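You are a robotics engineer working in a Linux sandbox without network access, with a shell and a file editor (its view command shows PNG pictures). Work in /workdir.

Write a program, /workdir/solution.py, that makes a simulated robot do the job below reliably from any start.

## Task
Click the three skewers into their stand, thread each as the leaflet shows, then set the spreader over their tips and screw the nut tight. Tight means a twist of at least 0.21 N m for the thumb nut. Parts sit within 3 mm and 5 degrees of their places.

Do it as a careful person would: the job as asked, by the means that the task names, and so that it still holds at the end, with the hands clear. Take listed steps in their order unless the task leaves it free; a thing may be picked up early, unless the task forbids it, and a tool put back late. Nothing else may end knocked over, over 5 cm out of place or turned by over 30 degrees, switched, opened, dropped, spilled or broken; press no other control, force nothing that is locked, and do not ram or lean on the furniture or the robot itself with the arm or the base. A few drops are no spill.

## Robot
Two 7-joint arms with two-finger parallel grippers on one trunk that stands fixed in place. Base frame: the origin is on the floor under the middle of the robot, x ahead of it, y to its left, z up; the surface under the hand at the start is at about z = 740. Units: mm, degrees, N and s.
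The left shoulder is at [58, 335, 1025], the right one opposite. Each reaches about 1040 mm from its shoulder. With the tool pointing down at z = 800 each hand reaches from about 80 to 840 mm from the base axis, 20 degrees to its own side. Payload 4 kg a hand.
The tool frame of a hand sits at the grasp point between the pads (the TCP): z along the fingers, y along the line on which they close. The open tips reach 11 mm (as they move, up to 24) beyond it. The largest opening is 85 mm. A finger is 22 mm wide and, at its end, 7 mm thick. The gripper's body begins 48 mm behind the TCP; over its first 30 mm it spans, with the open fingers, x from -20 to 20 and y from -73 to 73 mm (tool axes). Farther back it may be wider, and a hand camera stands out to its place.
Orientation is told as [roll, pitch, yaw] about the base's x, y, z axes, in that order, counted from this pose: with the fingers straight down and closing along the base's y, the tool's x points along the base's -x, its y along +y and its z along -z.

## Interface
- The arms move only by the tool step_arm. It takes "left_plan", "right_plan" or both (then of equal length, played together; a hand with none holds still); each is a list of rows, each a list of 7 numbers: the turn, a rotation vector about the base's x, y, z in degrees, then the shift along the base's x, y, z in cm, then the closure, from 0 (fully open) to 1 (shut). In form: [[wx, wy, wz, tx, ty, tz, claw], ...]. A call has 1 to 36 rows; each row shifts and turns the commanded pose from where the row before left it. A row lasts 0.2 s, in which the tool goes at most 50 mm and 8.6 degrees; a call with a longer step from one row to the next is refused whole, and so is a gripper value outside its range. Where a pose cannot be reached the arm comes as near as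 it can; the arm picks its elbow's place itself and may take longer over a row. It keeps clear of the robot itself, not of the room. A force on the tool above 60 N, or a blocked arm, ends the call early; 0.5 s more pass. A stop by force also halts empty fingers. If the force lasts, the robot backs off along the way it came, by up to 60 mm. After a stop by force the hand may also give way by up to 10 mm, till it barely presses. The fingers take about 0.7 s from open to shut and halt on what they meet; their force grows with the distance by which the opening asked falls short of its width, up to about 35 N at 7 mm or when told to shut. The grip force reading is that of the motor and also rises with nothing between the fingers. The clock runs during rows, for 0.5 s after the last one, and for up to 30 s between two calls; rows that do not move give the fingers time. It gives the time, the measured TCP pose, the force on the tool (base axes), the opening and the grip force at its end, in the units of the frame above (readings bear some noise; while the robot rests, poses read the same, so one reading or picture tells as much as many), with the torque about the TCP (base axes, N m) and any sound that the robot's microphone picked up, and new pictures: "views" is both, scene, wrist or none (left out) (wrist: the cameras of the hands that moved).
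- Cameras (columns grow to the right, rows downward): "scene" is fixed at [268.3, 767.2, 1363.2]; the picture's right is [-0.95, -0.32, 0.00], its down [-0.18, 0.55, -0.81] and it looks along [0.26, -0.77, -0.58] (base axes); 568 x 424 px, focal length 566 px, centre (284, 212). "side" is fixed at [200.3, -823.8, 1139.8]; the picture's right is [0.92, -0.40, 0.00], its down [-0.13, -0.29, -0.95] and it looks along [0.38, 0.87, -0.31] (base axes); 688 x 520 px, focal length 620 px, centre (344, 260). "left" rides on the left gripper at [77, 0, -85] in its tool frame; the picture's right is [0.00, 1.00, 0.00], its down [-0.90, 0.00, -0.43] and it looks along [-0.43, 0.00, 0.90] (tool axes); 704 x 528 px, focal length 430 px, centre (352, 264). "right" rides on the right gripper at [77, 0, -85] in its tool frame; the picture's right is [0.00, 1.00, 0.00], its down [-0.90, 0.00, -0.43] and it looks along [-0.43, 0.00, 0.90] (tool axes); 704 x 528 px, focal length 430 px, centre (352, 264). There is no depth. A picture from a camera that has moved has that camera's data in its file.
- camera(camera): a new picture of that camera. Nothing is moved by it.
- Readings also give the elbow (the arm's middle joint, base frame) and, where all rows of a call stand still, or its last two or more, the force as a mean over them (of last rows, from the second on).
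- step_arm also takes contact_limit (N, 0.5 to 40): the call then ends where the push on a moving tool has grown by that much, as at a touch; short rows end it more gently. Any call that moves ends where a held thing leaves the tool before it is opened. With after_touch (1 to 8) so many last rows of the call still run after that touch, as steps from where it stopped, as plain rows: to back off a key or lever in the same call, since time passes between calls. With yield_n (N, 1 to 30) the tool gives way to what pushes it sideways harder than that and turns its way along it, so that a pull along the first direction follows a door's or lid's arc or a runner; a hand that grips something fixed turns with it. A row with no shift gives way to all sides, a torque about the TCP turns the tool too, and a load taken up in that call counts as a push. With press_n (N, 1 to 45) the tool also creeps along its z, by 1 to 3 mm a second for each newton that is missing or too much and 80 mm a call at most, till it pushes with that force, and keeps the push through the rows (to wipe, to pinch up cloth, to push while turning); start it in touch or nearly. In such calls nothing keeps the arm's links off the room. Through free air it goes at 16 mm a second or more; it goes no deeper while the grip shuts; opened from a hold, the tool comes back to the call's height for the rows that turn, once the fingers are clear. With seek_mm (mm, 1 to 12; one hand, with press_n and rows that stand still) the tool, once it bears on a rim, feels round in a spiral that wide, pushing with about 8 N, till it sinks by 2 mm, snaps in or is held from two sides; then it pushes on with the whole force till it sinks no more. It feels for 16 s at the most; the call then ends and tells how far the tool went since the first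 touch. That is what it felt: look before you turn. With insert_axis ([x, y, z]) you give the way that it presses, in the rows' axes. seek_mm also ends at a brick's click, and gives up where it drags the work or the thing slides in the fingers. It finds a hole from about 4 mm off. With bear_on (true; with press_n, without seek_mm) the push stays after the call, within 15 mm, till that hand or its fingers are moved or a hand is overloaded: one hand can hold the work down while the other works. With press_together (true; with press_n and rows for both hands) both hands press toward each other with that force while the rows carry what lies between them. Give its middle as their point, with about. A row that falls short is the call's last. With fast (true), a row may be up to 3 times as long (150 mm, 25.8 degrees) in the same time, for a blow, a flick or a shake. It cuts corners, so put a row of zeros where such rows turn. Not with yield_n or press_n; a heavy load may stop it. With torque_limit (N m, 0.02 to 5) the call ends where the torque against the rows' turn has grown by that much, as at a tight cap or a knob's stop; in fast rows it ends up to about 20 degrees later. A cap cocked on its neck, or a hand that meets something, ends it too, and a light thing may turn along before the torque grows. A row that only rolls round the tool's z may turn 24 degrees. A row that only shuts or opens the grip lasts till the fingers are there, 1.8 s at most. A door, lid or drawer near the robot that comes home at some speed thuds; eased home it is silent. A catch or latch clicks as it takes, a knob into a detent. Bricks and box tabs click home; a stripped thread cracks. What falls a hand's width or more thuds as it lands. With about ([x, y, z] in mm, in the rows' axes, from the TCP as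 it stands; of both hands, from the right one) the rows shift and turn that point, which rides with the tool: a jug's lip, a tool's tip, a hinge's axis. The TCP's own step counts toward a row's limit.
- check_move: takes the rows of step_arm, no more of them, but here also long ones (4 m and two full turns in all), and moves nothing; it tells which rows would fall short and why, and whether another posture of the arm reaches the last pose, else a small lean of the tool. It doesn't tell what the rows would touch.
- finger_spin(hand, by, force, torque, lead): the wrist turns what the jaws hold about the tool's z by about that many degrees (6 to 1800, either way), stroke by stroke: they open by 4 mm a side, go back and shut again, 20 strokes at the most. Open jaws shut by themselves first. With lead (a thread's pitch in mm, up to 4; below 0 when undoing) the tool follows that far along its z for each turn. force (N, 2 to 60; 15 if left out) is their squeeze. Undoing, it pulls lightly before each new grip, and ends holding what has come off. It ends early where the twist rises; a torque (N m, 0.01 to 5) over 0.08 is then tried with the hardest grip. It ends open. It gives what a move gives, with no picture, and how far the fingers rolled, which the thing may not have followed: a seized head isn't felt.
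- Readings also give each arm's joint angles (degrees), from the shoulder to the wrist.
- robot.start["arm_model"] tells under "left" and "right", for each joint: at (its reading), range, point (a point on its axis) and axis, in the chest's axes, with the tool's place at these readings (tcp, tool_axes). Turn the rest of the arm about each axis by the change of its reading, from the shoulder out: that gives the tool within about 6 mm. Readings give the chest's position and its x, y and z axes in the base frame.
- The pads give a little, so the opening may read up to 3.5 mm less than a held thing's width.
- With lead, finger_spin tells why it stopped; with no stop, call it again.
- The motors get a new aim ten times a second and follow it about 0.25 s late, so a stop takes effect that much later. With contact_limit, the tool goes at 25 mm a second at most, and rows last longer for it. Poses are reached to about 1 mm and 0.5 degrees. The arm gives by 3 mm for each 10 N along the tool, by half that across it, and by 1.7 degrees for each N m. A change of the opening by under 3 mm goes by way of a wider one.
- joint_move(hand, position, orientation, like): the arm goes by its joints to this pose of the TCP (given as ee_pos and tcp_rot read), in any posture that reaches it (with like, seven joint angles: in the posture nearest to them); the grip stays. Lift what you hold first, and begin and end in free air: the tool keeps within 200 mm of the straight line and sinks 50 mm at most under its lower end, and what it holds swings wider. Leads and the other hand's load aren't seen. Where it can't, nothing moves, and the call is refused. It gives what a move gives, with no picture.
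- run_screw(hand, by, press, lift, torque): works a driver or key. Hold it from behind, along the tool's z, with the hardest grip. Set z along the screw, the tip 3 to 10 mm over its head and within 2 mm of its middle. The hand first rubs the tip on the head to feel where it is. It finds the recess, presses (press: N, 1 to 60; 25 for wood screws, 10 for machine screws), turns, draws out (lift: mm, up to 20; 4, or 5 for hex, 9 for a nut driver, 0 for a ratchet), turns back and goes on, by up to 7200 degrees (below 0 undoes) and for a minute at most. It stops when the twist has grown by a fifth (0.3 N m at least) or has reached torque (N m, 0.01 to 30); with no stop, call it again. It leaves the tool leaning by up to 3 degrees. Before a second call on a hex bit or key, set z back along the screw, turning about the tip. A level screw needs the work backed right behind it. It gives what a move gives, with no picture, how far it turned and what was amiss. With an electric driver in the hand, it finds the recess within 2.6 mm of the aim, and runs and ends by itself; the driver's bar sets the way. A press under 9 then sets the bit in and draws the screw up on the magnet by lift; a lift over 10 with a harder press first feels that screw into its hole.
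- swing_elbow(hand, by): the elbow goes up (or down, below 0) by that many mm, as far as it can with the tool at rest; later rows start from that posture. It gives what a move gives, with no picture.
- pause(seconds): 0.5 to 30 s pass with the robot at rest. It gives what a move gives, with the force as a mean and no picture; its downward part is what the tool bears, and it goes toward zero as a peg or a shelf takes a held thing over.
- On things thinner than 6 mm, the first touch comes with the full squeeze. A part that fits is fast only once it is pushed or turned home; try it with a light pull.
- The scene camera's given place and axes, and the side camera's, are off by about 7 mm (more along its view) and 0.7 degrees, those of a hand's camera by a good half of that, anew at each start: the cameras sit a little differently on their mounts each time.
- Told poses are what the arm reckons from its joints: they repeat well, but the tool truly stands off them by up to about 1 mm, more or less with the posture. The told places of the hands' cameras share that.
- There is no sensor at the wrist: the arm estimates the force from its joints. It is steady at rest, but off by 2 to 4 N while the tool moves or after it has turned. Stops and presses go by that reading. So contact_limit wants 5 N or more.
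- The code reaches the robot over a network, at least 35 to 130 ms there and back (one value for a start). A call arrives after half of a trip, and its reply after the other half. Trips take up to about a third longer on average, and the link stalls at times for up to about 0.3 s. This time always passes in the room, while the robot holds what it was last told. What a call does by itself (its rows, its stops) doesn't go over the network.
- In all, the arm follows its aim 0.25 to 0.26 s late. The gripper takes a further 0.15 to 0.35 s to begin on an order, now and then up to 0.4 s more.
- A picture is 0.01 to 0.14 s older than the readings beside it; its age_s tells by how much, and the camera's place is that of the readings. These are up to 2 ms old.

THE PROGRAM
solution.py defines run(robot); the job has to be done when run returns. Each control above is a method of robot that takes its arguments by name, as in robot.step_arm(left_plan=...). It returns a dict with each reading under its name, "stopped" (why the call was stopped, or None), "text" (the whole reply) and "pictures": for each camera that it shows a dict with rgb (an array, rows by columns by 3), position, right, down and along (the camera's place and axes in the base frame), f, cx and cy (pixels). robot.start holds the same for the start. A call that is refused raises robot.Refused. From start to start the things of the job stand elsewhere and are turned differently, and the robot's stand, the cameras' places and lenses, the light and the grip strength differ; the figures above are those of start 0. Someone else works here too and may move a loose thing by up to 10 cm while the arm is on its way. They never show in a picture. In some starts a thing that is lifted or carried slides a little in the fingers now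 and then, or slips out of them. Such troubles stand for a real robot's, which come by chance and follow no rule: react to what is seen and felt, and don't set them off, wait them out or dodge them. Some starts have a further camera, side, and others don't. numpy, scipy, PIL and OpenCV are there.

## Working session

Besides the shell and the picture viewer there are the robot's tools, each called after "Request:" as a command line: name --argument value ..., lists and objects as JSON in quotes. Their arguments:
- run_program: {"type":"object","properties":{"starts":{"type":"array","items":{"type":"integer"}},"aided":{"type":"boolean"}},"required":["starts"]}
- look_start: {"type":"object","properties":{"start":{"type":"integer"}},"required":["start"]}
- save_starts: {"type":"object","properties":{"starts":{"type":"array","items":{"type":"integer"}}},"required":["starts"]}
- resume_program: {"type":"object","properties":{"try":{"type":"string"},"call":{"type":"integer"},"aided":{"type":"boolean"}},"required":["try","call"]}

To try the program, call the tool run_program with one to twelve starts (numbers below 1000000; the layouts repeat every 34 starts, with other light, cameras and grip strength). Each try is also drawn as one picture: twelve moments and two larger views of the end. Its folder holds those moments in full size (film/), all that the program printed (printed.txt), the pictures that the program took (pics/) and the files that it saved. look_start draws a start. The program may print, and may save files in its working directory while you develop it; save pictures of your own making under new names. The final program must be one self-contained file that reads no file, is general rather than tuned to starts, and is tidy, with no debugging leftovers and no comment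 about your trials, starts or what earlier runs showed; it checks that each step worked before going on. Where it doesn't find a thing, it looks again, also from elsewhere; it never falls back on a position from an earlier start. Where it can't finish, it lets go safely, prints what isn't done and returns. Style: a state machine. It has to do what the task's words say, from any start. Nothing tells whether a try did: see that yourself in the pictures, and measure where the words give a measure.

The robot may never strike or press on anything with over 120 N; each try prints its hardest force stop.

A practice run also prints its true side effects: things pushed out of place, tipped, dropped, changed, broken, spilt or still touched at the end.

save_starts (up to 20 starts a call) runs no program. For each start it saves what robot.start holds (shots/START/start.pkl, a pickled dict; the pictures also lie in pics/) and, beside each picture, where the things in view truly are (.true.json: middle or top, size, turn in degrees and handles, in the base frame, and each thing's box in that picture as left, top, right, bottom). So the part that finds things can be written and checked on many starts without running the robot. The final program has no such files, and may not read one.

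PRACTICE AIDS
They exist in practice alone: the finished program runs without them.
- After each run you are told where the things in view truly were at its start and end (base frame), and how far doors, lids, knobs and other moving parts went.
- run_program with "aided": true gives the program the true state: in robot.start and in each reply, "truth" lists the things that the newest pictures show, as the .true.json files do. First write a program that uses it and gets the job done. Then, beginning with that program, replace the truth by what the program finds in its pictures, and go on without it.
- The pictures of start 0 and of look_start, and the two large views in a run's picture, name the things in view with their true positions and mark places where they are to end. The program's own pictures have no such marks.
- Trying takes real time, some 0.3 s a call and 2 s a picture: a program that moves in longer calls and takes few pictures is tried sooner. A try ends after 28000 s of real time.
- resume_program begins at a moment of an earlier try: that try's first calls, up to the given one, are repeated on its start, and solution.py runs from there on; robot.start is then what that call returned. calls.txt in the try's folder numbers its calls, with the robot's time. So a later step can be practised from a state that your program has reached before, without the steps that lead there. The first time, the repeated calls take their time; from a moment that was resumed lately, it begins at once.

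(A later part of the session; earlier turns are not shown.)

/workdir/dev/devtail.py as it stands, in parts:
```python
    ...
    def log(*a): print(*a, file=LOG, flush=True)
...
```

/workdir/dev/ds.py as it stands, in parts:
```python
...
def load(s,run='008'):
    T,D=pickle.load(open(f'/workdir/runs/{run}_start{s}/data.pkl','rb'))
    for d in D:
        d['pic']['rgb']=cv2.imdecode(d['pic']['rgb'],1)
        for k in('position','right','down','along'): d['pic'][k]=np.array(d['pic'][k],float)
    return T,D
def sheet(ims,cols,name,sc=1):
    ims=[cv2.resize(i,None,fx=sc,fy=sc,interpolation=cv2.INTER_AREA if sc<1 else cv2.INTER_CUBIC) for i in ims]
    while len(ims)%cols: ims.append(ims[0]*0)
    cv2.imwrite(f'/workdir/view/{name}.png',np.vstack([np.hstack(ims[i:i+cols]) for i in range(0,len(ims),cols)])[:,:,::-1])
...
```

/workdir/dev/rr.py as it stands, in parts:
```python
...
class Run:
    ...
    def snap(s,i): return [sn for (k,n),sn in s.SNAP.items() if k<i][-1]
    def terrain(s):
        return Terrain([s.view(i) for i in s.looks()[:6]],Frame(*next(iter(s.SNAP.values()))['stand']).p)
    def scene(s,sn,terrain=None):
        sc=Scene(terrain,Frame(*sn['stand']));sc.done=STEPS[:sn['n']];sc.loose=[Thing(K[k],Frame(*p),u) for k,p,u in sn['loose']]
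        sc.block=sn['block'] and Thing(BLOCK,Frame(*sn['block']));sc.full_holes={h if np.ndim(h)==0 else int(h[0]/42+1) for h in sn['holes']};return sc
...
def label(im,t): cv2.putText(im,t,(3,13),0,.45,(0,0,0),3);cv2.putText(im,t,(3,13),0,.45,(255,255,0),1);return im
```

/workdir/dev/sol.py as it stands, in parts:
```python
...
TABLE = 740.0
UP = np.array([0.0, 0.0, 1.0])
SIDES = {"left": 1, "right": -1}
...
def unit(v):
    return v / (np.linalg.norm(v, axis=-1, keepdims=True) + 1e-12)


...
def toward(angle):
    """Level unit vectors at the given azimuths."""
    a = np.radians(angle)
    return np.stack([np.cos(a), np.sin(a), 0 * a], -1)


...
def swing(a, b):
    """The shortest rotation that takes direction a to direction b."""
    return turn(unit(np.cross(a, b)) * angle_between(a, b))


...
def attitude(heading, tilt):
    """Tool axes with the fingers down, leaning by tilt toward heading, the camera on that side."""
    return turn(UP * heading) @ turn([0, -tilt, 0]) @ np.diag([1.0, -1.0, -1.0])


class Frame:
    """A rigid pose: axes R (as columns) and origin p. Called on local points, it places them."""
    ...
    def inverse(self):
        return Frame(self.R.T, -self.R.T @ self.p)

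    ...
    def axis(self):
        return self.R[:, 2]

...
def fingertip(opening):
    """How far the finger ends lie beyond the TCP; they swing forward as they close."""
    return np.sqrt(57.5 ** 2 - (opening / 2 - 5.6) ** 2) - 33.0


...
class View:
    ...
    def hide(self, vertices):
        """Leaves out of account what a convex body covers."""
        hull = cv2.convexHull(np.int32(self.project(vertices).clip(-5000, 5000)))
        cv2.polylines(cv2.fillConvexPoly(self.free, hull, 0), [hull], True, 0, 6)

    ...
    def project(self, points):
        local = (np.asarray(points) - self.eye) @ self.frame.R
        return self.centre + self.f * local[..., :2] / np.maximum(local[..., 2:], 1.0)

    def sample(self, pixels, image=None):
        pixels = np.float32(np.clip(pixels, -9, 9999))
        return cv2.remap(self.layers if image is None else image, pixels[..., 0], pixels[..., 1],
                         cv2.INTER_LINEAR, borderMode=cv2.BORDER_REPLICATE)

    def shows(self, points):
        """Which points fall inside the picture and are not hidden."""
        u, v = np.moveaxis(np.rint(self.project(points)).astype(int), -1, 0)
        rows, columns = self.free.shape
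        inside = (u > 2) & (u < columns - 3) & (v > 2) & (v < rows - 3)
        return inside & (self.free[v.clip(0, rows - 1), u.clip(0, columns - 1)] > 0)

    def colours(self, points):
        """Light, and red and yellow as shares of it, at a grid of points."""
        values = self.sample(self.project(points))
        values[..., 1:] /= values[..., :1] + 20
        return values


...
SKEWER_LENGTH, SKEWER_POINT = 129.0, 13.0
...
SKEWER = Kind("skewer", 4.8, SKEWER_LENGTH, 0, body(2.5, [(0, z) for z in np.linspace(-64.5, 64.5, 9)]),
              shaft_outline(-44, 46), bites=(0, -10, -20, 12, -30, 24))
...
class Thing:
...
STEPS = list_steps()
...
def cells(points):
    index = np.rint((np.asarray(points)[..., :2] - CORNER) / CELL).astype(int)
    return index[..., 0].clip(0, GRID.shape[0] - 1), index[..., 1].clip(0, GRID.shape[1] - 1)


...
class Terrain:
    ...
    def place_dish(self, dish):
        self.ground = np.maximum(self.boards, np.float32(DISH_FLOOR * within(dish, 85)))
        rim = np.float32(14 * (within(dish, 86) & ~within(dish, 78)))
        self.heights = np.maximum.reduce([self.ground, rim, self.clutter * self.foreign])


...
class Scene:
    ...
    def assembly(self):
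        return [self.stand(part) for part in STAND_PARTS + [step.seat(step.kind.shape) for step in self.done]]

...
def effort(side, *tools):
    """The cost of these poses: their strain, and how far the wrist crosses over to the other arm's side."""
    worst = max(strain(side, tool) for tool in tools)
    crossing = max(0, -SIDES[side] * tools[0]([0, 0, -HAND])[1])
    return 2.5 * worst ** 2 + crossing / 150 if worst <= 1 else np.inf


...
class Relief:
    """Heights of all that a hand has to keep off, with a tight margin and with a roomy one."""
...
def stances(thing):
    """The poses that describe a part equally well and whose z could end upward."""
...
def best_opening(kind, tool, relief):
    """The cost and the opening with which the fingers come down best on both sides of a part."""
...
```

View /workdir/view/a.png

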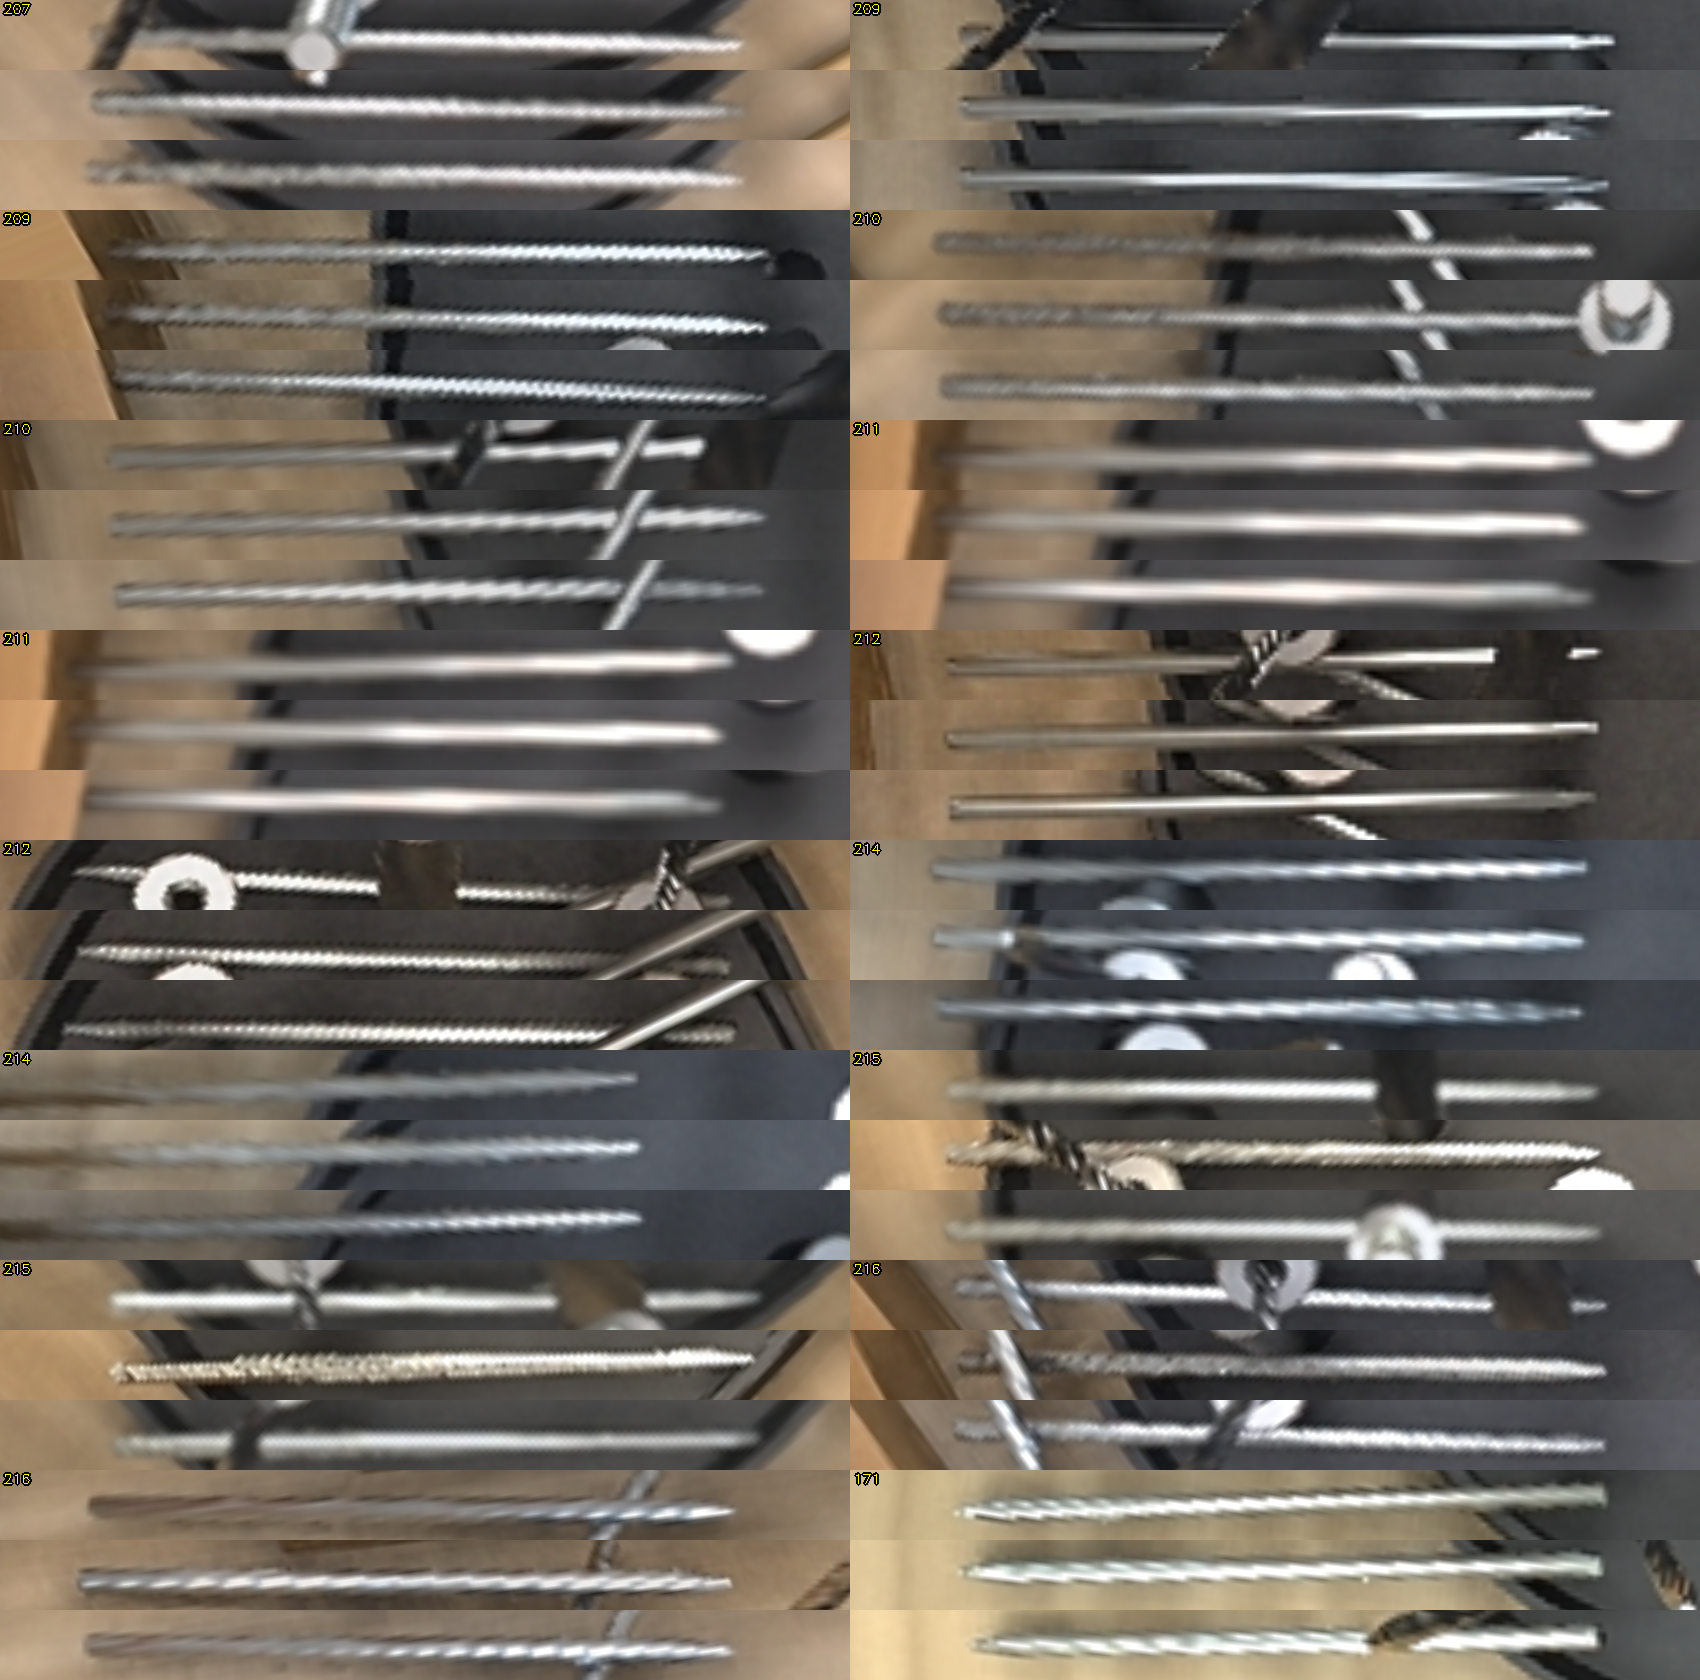

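```bash
cd /workdir/dev && cat > t33.py <<'E'
from rod import *
G=pickle.load(open('cache/rods1.pkl','rb'));D=pickle.load(open('cache/rods0.pkl','rb'))
def settle(pose,terrain):
    ends=pose([[0,0,-64.5],[0,0,64.5]]);shares=np.linspace([1,0],[0,1],65);P=shares@ends
    need=TABLE+terrain.heights[cells(P)]+2.5-P[:,2]
    lifts=np.array(list(itertools.product(np.arange(-7,9,.5),repeat=2)))
    a,b=ends+UP*lifts[(lifts.sum(1)+10*(need-lifts@shares.T).max(1).clip(0)).argmin(),:,None]
    return Frame(swing(UP,b-a),(a+b)/2)
def anyholds():
    tip=fingertip(4.8);ways=[]
    for bite,tilt in itertools.product(range(-30,71,10),range(-150,151,10)):
        if abs(tilt)<30: continue
        ahead,_,down=attitude(0,tilt)*[[1],[1],[-1]];ahead=ahead*np.sign(ahead[2])
        foremost, lowest = (7 * abs(way[0]) + (tip - 4) * way[2] + 4 for way in (ahead, down))
        for heading,(risk,depth) in itertools.product(range(0,360,15),enumerate((10,6,3.2))):
            R,middle=attitude(heading,tilt),(foremost-depth)*ahead+(lowest-bite)*down
            ways.append((risk+abs(bite)/30+((abs(tilt)-90)/40)**2,Frame(R,-R@middle),(bite,tilt,heading,depth)))
    return sorted(ways,key=lambda w:w[0])
W=anyholds();ters={}
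for name,R,p in G:
    r=Run(int(name))
    if name not in ters: ters={name:r.terrain()}
    sc=r.scene(r.snap(D[name][2]+1),ters[name]);sc.terrain.place_dish(sc.stand.p);sc.loose=[t for t in sc.loose if t.kind is not SKEWER]
    t=Thing(SKEWER,settle(Frame(R,p),sc.terrain));print(name,sc.stand.inverse()(t.pose([[0,0,-64.5],[0,0,64.5]])).ravel())
    st=stances(t)[0]
    for done,holes in (((),{0,1}),((0,),{0}),((0,1),set()),((1,),{0}),((1,2),set())):
        sc.done=[STEPS[i] for i in done];sc.full_holes=holes;rel=Relief(sc);ok=[]
        for c,h,d in W:
            tool=st@h
            if tool.axis[2]>-.4: continue
            s,o=best_opening(SKEWER,tool,rel)
            if o:
                e=min(effort(side,tool,tool+UP*40) for side in SIDES)
                if e<np.inf: ok.append((round(c+s+e,1),d,o))
        print('   ',done,len(ok),min(ok,default=None))
E
python t33.py
```

```text
207 [ 91.01 -18.7   16.82 -17.17 -88.98  16.46]
    () 101 (np.float64(2.2), (0, -70, 180, 3.2), 30.8)
    (0,) 89 (np.float64(2.2), (0, -70, 180, 3.2), 30.8)
    (0, 1) 89 (np.float64(2.2), (0, -70, 180, 3.2), 30.8)
    (1,) 104 (np.float64(2.2), (0, -70, 180, 3.2), 30.8)
    (1, 2) 21 (np.float64(5.0), (70, -60, 165, 3.2), 30.8)
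209 [ 90.76 -17.43  17.52 -37.23 -30.75   8.57]
    () 0 None
    (0,) 0 None
    (0, 1) 0 None
    (1,) 0 None
    (1, 2) 1 (np.float64(6.5), (70, -90, 180, 3.2), 30.8)
209 [115.39  72.72  22.8    1.99  12.83   8.86]
    () 134 (np.float64(1.3), (40, -90, 195, 10), 30.8)
    (0,) 130 (np.float64(1.3), (40, -90, 195, 10), 30.8)
    (0, 1) 91 (np.float64(1.3), (40, -90, 195, 10), 30.8)
    (1,) 109 (np.float64(1.3), (40, -90, 195, 10), 30.8)
    (1, 2) 129 (np.float64(1.3), (40, -90, 195, 10), 30.8)
210 [ 95.86 -90.65  20.11  12.85   7.73  11.7 ]
    () 409 (np.float64(1.7), (50, -80, 180, 10), 30.8)
    (0,) 328 (np.float64(1.9), (50, -100, 150, 10), 30.8)
    (0, 1) 328 (np.float64(1.9), (50, -100, 150, 10), 30.8)
    (1,) 437 (np.float64(1.7), (50, -80, 180, 10), 30.8)
    (1, 2) 396 (np.float64(1.7), (50, -80, 180, 10), 30.8)
210 [138.72  -3.34  19.94  11.71 -24.74  12.86]
    () 299 (np.float64(1.7), (50, -90, 195, 10), 30.8)
    (0,) 157 (np.float64(2.1), (40, -100, 225, 10), 16.8)
    (0, 1) 227 (np.float64(1.6), (40, -80, 150, 10), 22.8)
    (1,) 319 (np.float64(1.7), (50, -90, 195, 10), 30.8)
    (1, 2) 373 (np.float64(1.4), (40, -80, 165, 10), 30.8)
211 [110.58  24.43  19.77 -17.84  29.56   8.68]
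    () 38 (np.float64(3.6), (-10, -100, 195, 3.2), 22.8)
    (0,) 23 (np.float64(3.6), (60, -100, 195, 10), 30.8)
    (0, 1) 23 (np.float64(3.6), (60, -100, 195, 10), 30.8)
    (1,) 44 (np.float64(3.3), (-10, -110, 195, 3.2), 22.8)
    (1, 2) 48 (np.float64(3.3), (-10, -110, 195, 3.2), 22.8)
211 [108.17  24.75  19.23 -20.38  28.87   9.2 ]
    () 32 (np.float64(3.1), (60, -80, 195, 6), 30.8)
    (0,) 19 (np.float64(4.0), (60, -90, 210, 6), 30.8)
    (0, 1) 19 (np.float64(4.0), (60, -90, 210, 6), 30.8)
    (1,) 37 (np.float64(3.1), (60, -80, 195, 6), 30.8)
    (1, 2) 38 (np.float64(3.1), (60, -80, 195, 6), 30.8)
212 [122.44  -9.67  20.73  -5.68 -18.44   8.48]
    () 142 (np.float64(2.2), (60, -80, 150, 10), 30.8)
    (0,) 116 (np.float64(2.4), (60, -100, 225, 10), 22.8)
    (0, 1) 143 (np.float64(2.0), (60, -90, 150, 10), 30.8)
    (1,) 181 (np.float64(2.0), (60, -90, 210, 10), 30.8)
    (1, 2) 231 (np.float64(2.0), (60, -90, 150, 10), 30.8)
212 [-36.6  -68.55   8.57  76.39  -6.29   8.5 ]
    () 3 (np.float64(5.2), (10, -130, 180, 3.2), 22.8)
    (0,) 3 (np.float64(5.2), (10, -130, 180, 3.2), 22.8)
    (0, 1) 3 (np.float64(5.2), (10, -130, 180, 3.2), 22.8)
    (1,) 3 (np.float64(5.2), (10, -130, 180, 3.2), 22.8)
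    (1, 2) 0 None
214 [ 93.06  10.66  17.91 -34.6   26.91   8.92]
    () 1 (np.float64(4.2), (10, -110, 195, 3.2), 30.8)
    (0,) 0 None
    (0, 1) 0 None
    (1,) 7 (np.float64(4.2), (10, -110, 195, 3.2), 30.8)
    (1, 2) 7 (np.float64(4.2), (10, -110, 195, 3.2), 30.8)
214 [121.82  27.24   9.52  -2.99  53.43  28.97]
    () 318 (np.float64(1.4), (-20, -90, 195, 10), 16.8)
    (0,) 252 (np.float64(1.5), (-30, -80, 210, 10), 22.8)
    (0, 1) 146 (np.float64(1.5), (-30, -80, 210, 10), 22.8)
    (1,) 205 (np.float64(1.4), (-20, -90, 195, 10), 16.8)
    (1, 2) 235 (np.float64(1.4), (-20, -90, 195, 10), 16.8)
215 [ 83.39  32.39  17.11 -31.33 -25.97   8.47]
    () 0 None
    (0,) 0 None
    (0, 1) 0 None
    (1,) 3 (np.float64(4.6), (70, -90, 180, 3.2), 30.8)
    (1, 2) 3 (np.float64(4.6), (70, -90, 180, 3.2), 30.8)
215 [ 90.05  12.46  16.58   0.61 -80.5   16.94]
    () 142 (np.float64(2.4), (-10, -70, 180, 10), 16.8)
    (0,) 137 (np.float64(2.4), (0, -60, 180, 10), 22.8)
    (0, 1) 138 (np.float64(2.4), (0, -60, 180, 10), 22.8)
    (1,) 143 (np.float64(2.4), (-10, -70, 180, 10), 16.8)
    (1, 2) 33 (np.float64(4.1), (0, -120, 180, 10), 22.8)
216 [108.92  27.33  19.64   4.86 -48.11   8.6 ]
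    () 22 (np.float64(4.2), (60, -60, 150, 10), 22.8)
    (0,) 24 (np.float64(4.8), (70, -110, 225, 3.2), 30.8)
    (0, 1) 24 (np.float64(4.8), (70, -110, 225, 3.2), 30.8)
    (1,) 36 (np.float64(4.2), (60, -60, 150, 10), 22.8)
    (1, 2) 49 (np.float64(4.0), (60, -70, 150, 10), 16.8)
216 [121.01 -75.45   2.64  91.69  48.67  21.97]
    () 61 (np.float64(4.9), (60, -100, 180, 3.2), 30.8)
    (0,) 52 (np.float64(4.9), (60, -100, 180, 3.2), 30.8)
    (0, 1) 61 (np.float64(4.4), (60, -80, 180, 6), 30.8)
    (1,) 71 (np.float64(4.2), (-30, -60, 180, 10), 11.8)
    (1, 2) 125 (np.float64(4.2), (-30, -60, 180, 10), 11.8)
171 [-156.09   79.98    2.95  -28.72   67.29   18.93]
    () 747 (np.float64(0.3), (10, 90, 0, 10), 30.8)
    (0,) 747 (np.float64(0.3), (10, 90, 0, 10), 30.8)
    (0, 1) 532 (np.float64(1.6), (-10, 80, 330, 6), 22.8)
    (1,) 532 (np.float64(1.6), (-10, 80, 330, 6), 22.8)
    (1, 2) 530 (np.float64(1.6), (-10, 80, 330, 6), 22.8)
```

```bash
cd /workdir/dev && cat > rod.py <<'E'
from rr import *
SKEWER_ENDS = np.array([-UP, UP]) * SKEWER_LENGTH / 2
def tones(view, points):
    light, red, yellow = view.colours(points).transpose(2, 0, 1)
    return np.dstack([np.log(light + 20) / 0.25, red / 0.2, yellow / 0.1])
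def ridge(middle, left, right):
    grey = (3 - abs(middle[..., 1:] * [3.3, 1.7]).max(2)).clip(0.5, 1)
    contrast=((middle - left) * (middle - right)).sum(2).clip(0)
    return grey * contrast/(contrast+.4)
def rod_evidence(views, middles, axes, along):
    points, total = middles[:, None] + along[:, None] * axes[:, None], 0
    for view in views:
        side = 4.5 * unit(np.cross(axes, middles - view.eye))[:, None]
        total += np.where(view.shows(points), ridge(*(tones(view, points + way * side) for way in (0, 1, -1))), 0.35)
    return total / len(views)
def hunt(views,pose,seed=0):
    random=np.random.default_rng(seed)
    ends=pose(SKEWER_ENDS)+UP*8
    for spread in (16,12,8,5,3,2,1.2,.7):
        count=int(300*spread)+300
        ends=np.resize(ends,(count,2,3))+spread*random.normal(size=(count,2,3))*[1,1,2]
        ends[...,2]=TABLE+abs(ends[...,2]-TABLE)
        axes=unit(ends[:,1]-ends[:,0]);middles=ends.mean(1)+axes*random.normal(size=(count,1))*3
        score=rod_evidence(views,middles,axes,np.linspace(-64,64,int(60/spread)+20)).mean(1)
        best=np.argsort(-score)[:count//60]
        ends=middles[best,None]+axes[best,None]*SKEWER_ENDS[:,2:]
    a,b=np.median(ends,0)
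    return Frame(swing(UP,b-a),(a+b)/2),score.max()
def bulk(views,pose):
    along,across=np.arange(-72,72.1,.5),np.linspace(-5,5,21);out=[]
    for view in views:
        strip=pose(along[:,None,None]*UP)+across[:,None]*unit(np.cross(pose.axis,pose.p-view.eye))
        t=tones(view,strip);c=np.sqrt(((t-t[:,:1])*(t-t[:,-1:])).sum(2).clip(0))
        out.append(np.where(view.shows(strip).all(1)[:,None],c,np.nan))
    return along,np.array(out)
E
cat > t34.py <<'E'
from rod import *
import warnings;warnings.simplefilter('ignore')
D=pickle.load(open('cache/rods0.pkl','rb'))
seeds={'207':[(660,42,213)],'209':[(664,22,180),(705,86,204)],'210':[(646,16,132),(666,47,189)],'211':[(627,77,180),(610,40,201)],'212':[(630,35,180),(592,12,207)],'214':[(610,68,174),(655,88,162)],'215':[(606,3,207),(626,-34,225)],'216':[(639,-16,216),(693,-17,99)],'171':[(541,123,174)]}
ims=[];G=[]
for name,S in seeds.items():
    r=Run(int(name));sc=r.scene(r.snap(D[name][2]+1));V=[r.view(i) for i in D[name][0]]
    for v in V:
        for p in sc.assembly(): v.hide(p)
    for x,y,a in S:
        t0=time.time();p,s=hunt(V,Frame(swing(UP,toward(a)),[x,y,748]));t=time.time()-t0
        p2,s2=hunt(V[:3],Frame(swing(UP,toward(a+4)),[x+12,y+6,748]),1)
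        al,C=bulk(V,p);W=C.sum(2)
        rat=[np.nanmedian(W[:,(w*al>57)&(w*al<64)].mean(1)/W[:,(w*al>42)&(w*al<52)].mean(1)) for w in(-1,1)]
        Wd=C.sum(2)**2/(C**2).sum(2)/2;wid=[np.nanmedian((Wd*W)[:,m].sum(1)/W[:,m].sum(1)) for w in(-1,1) for m in [(w*al>58)&(w*al<66),(w*al>42)&(w*al<52)]]
        print(name,p(SKEWER_ENDS).ravel(),f'{s:.2f} {t:.1f}s',abs(p2(SKEWER_ENDS)-p(SKEWER_ENDS)).max(0),np.array(rat),np.array(wid))
        G.append((name,p.R,p.p));col=[]
        for v in V[:4]:
            side=unit(np.cross(p.axis,p.p-v.eye));P=p.p+np.arange(-85,85,.2)[None,:,None]*p.axis+np.arange(-7,7,.2)[:,None,None]*side
            col.append(v.sample(v.project(P),v.rgb))
        im=np.vstack(col[:3]).copy();im[::6,[102,748]]=(0,255,255);ims.append(label(im,name))
        for v in V: v.hide(p(SKEWER.shape))
pickle.dump(G,open('cache/rods1.pkl','wb'))
sheet(ims,2,'a')
E
python t34.py
```

```text
207 [721.76  83.2  756.54 614.98  10.84 758.47] 0.83 0.9s [0.45 0.46 1.99] [1.74 0.33] [5.75 4.01 3.93 4.56]
209 [727.13  23.41 759.24 598.45  21.02 750.35] 0.85 0.9s [0.79 0.11 0.23] [0.3 nan] [6.05 5.2   nan  nan]
209 [757.78 111.13 760.94 640.19  59.11 750.59] 0.84 0.9s [0.46 0.36 0.33] [1.52  nan] [5.66 5.71  nan 4.13]
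210 [688.7  -31.54 754.8  603.91  65.42 761.82] 0.85 0.9s [0.3  0.28 5.2 ] [1.03  nan] [6.04 6.33  nan 4.21]
210 [727.45  56.39 760.18 600.65  35.33 749.22] 0.78 0.9s [0.18 0.12 1.03] [0.91  nan] [6.11 6.32 4.07  nan]
211 [691.67  75.07 757.18 563.01  79.65 749.03] 0.84 0.8s [0.11 0.39 3.51] [0.8  0.49] [5.73 6.   4.51 5.73]
211 [660.1   59.4  750.07 581.96  14.91 842.57] 0.61 0.9s [0.3  0.84 1.17] [ nan 0.74] [6.49  nan 4.63 6.42]
212 [693.75  35.25 759.6  564.94  35.31 752.61] 0.81 0.8s [0.08 0.07 2.01] [0.88 0.73] [6.33 6.27 4.02 5.09]
212 [642.74  43.63 755.46 527.95 -14.9  749.22] 0.73 0.9s [0.67 0.18 1.07] [nan nan] [ nan  nan 3.73  nan]
214 [675.1   60.31 756.47 547.3   76.84 750.71] 0.82 0.8s [0.31 0.54 1.64] [0.38  nan] [5.89 4.94  nan 4.57]
214 [720.08  69.24 740.28 598.06  99.3  769.4 ] 0.71 0.9s [1.12 0.17 0.54] [1.76 0.71] [5.2  5.06 3.95 4.82]
215 [664.7   33.05 757.29 550.08 -25.92 752.25] 0.79 1.1s [0.48 0.31 0.95] [0.36 0.6 ] [4.81 5.38  nan 4.83]
215 [670.59  10.36 757.72 579.57 -80.86 751.85] 0.88 1.2s [0.64 0.39 1.18] [0.4  0.73] [4.94 5.84 5.35 4.85]
216 [691.74  24.02 756.89 588.29 -52.72 749.71] 0.79 1.0s [0.61 0.4  1.22] [0.75 0.74] [5.09 4.95 4.01 4.45]
216 [705.25 -81.07 741.56 675.29  41.08 770.23] 0.75 1.2s [0.84 0.97 2.97] [0.98  nan] [5.95 6.57 4.77  nan]
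171 [603.92 113.26 760.39 477.92 132.56 740.6 ] 0.90 0.9s [0.14 0.32 0.89] [1.18 0.77] [5.47 5.32 5.11 5.58]
```

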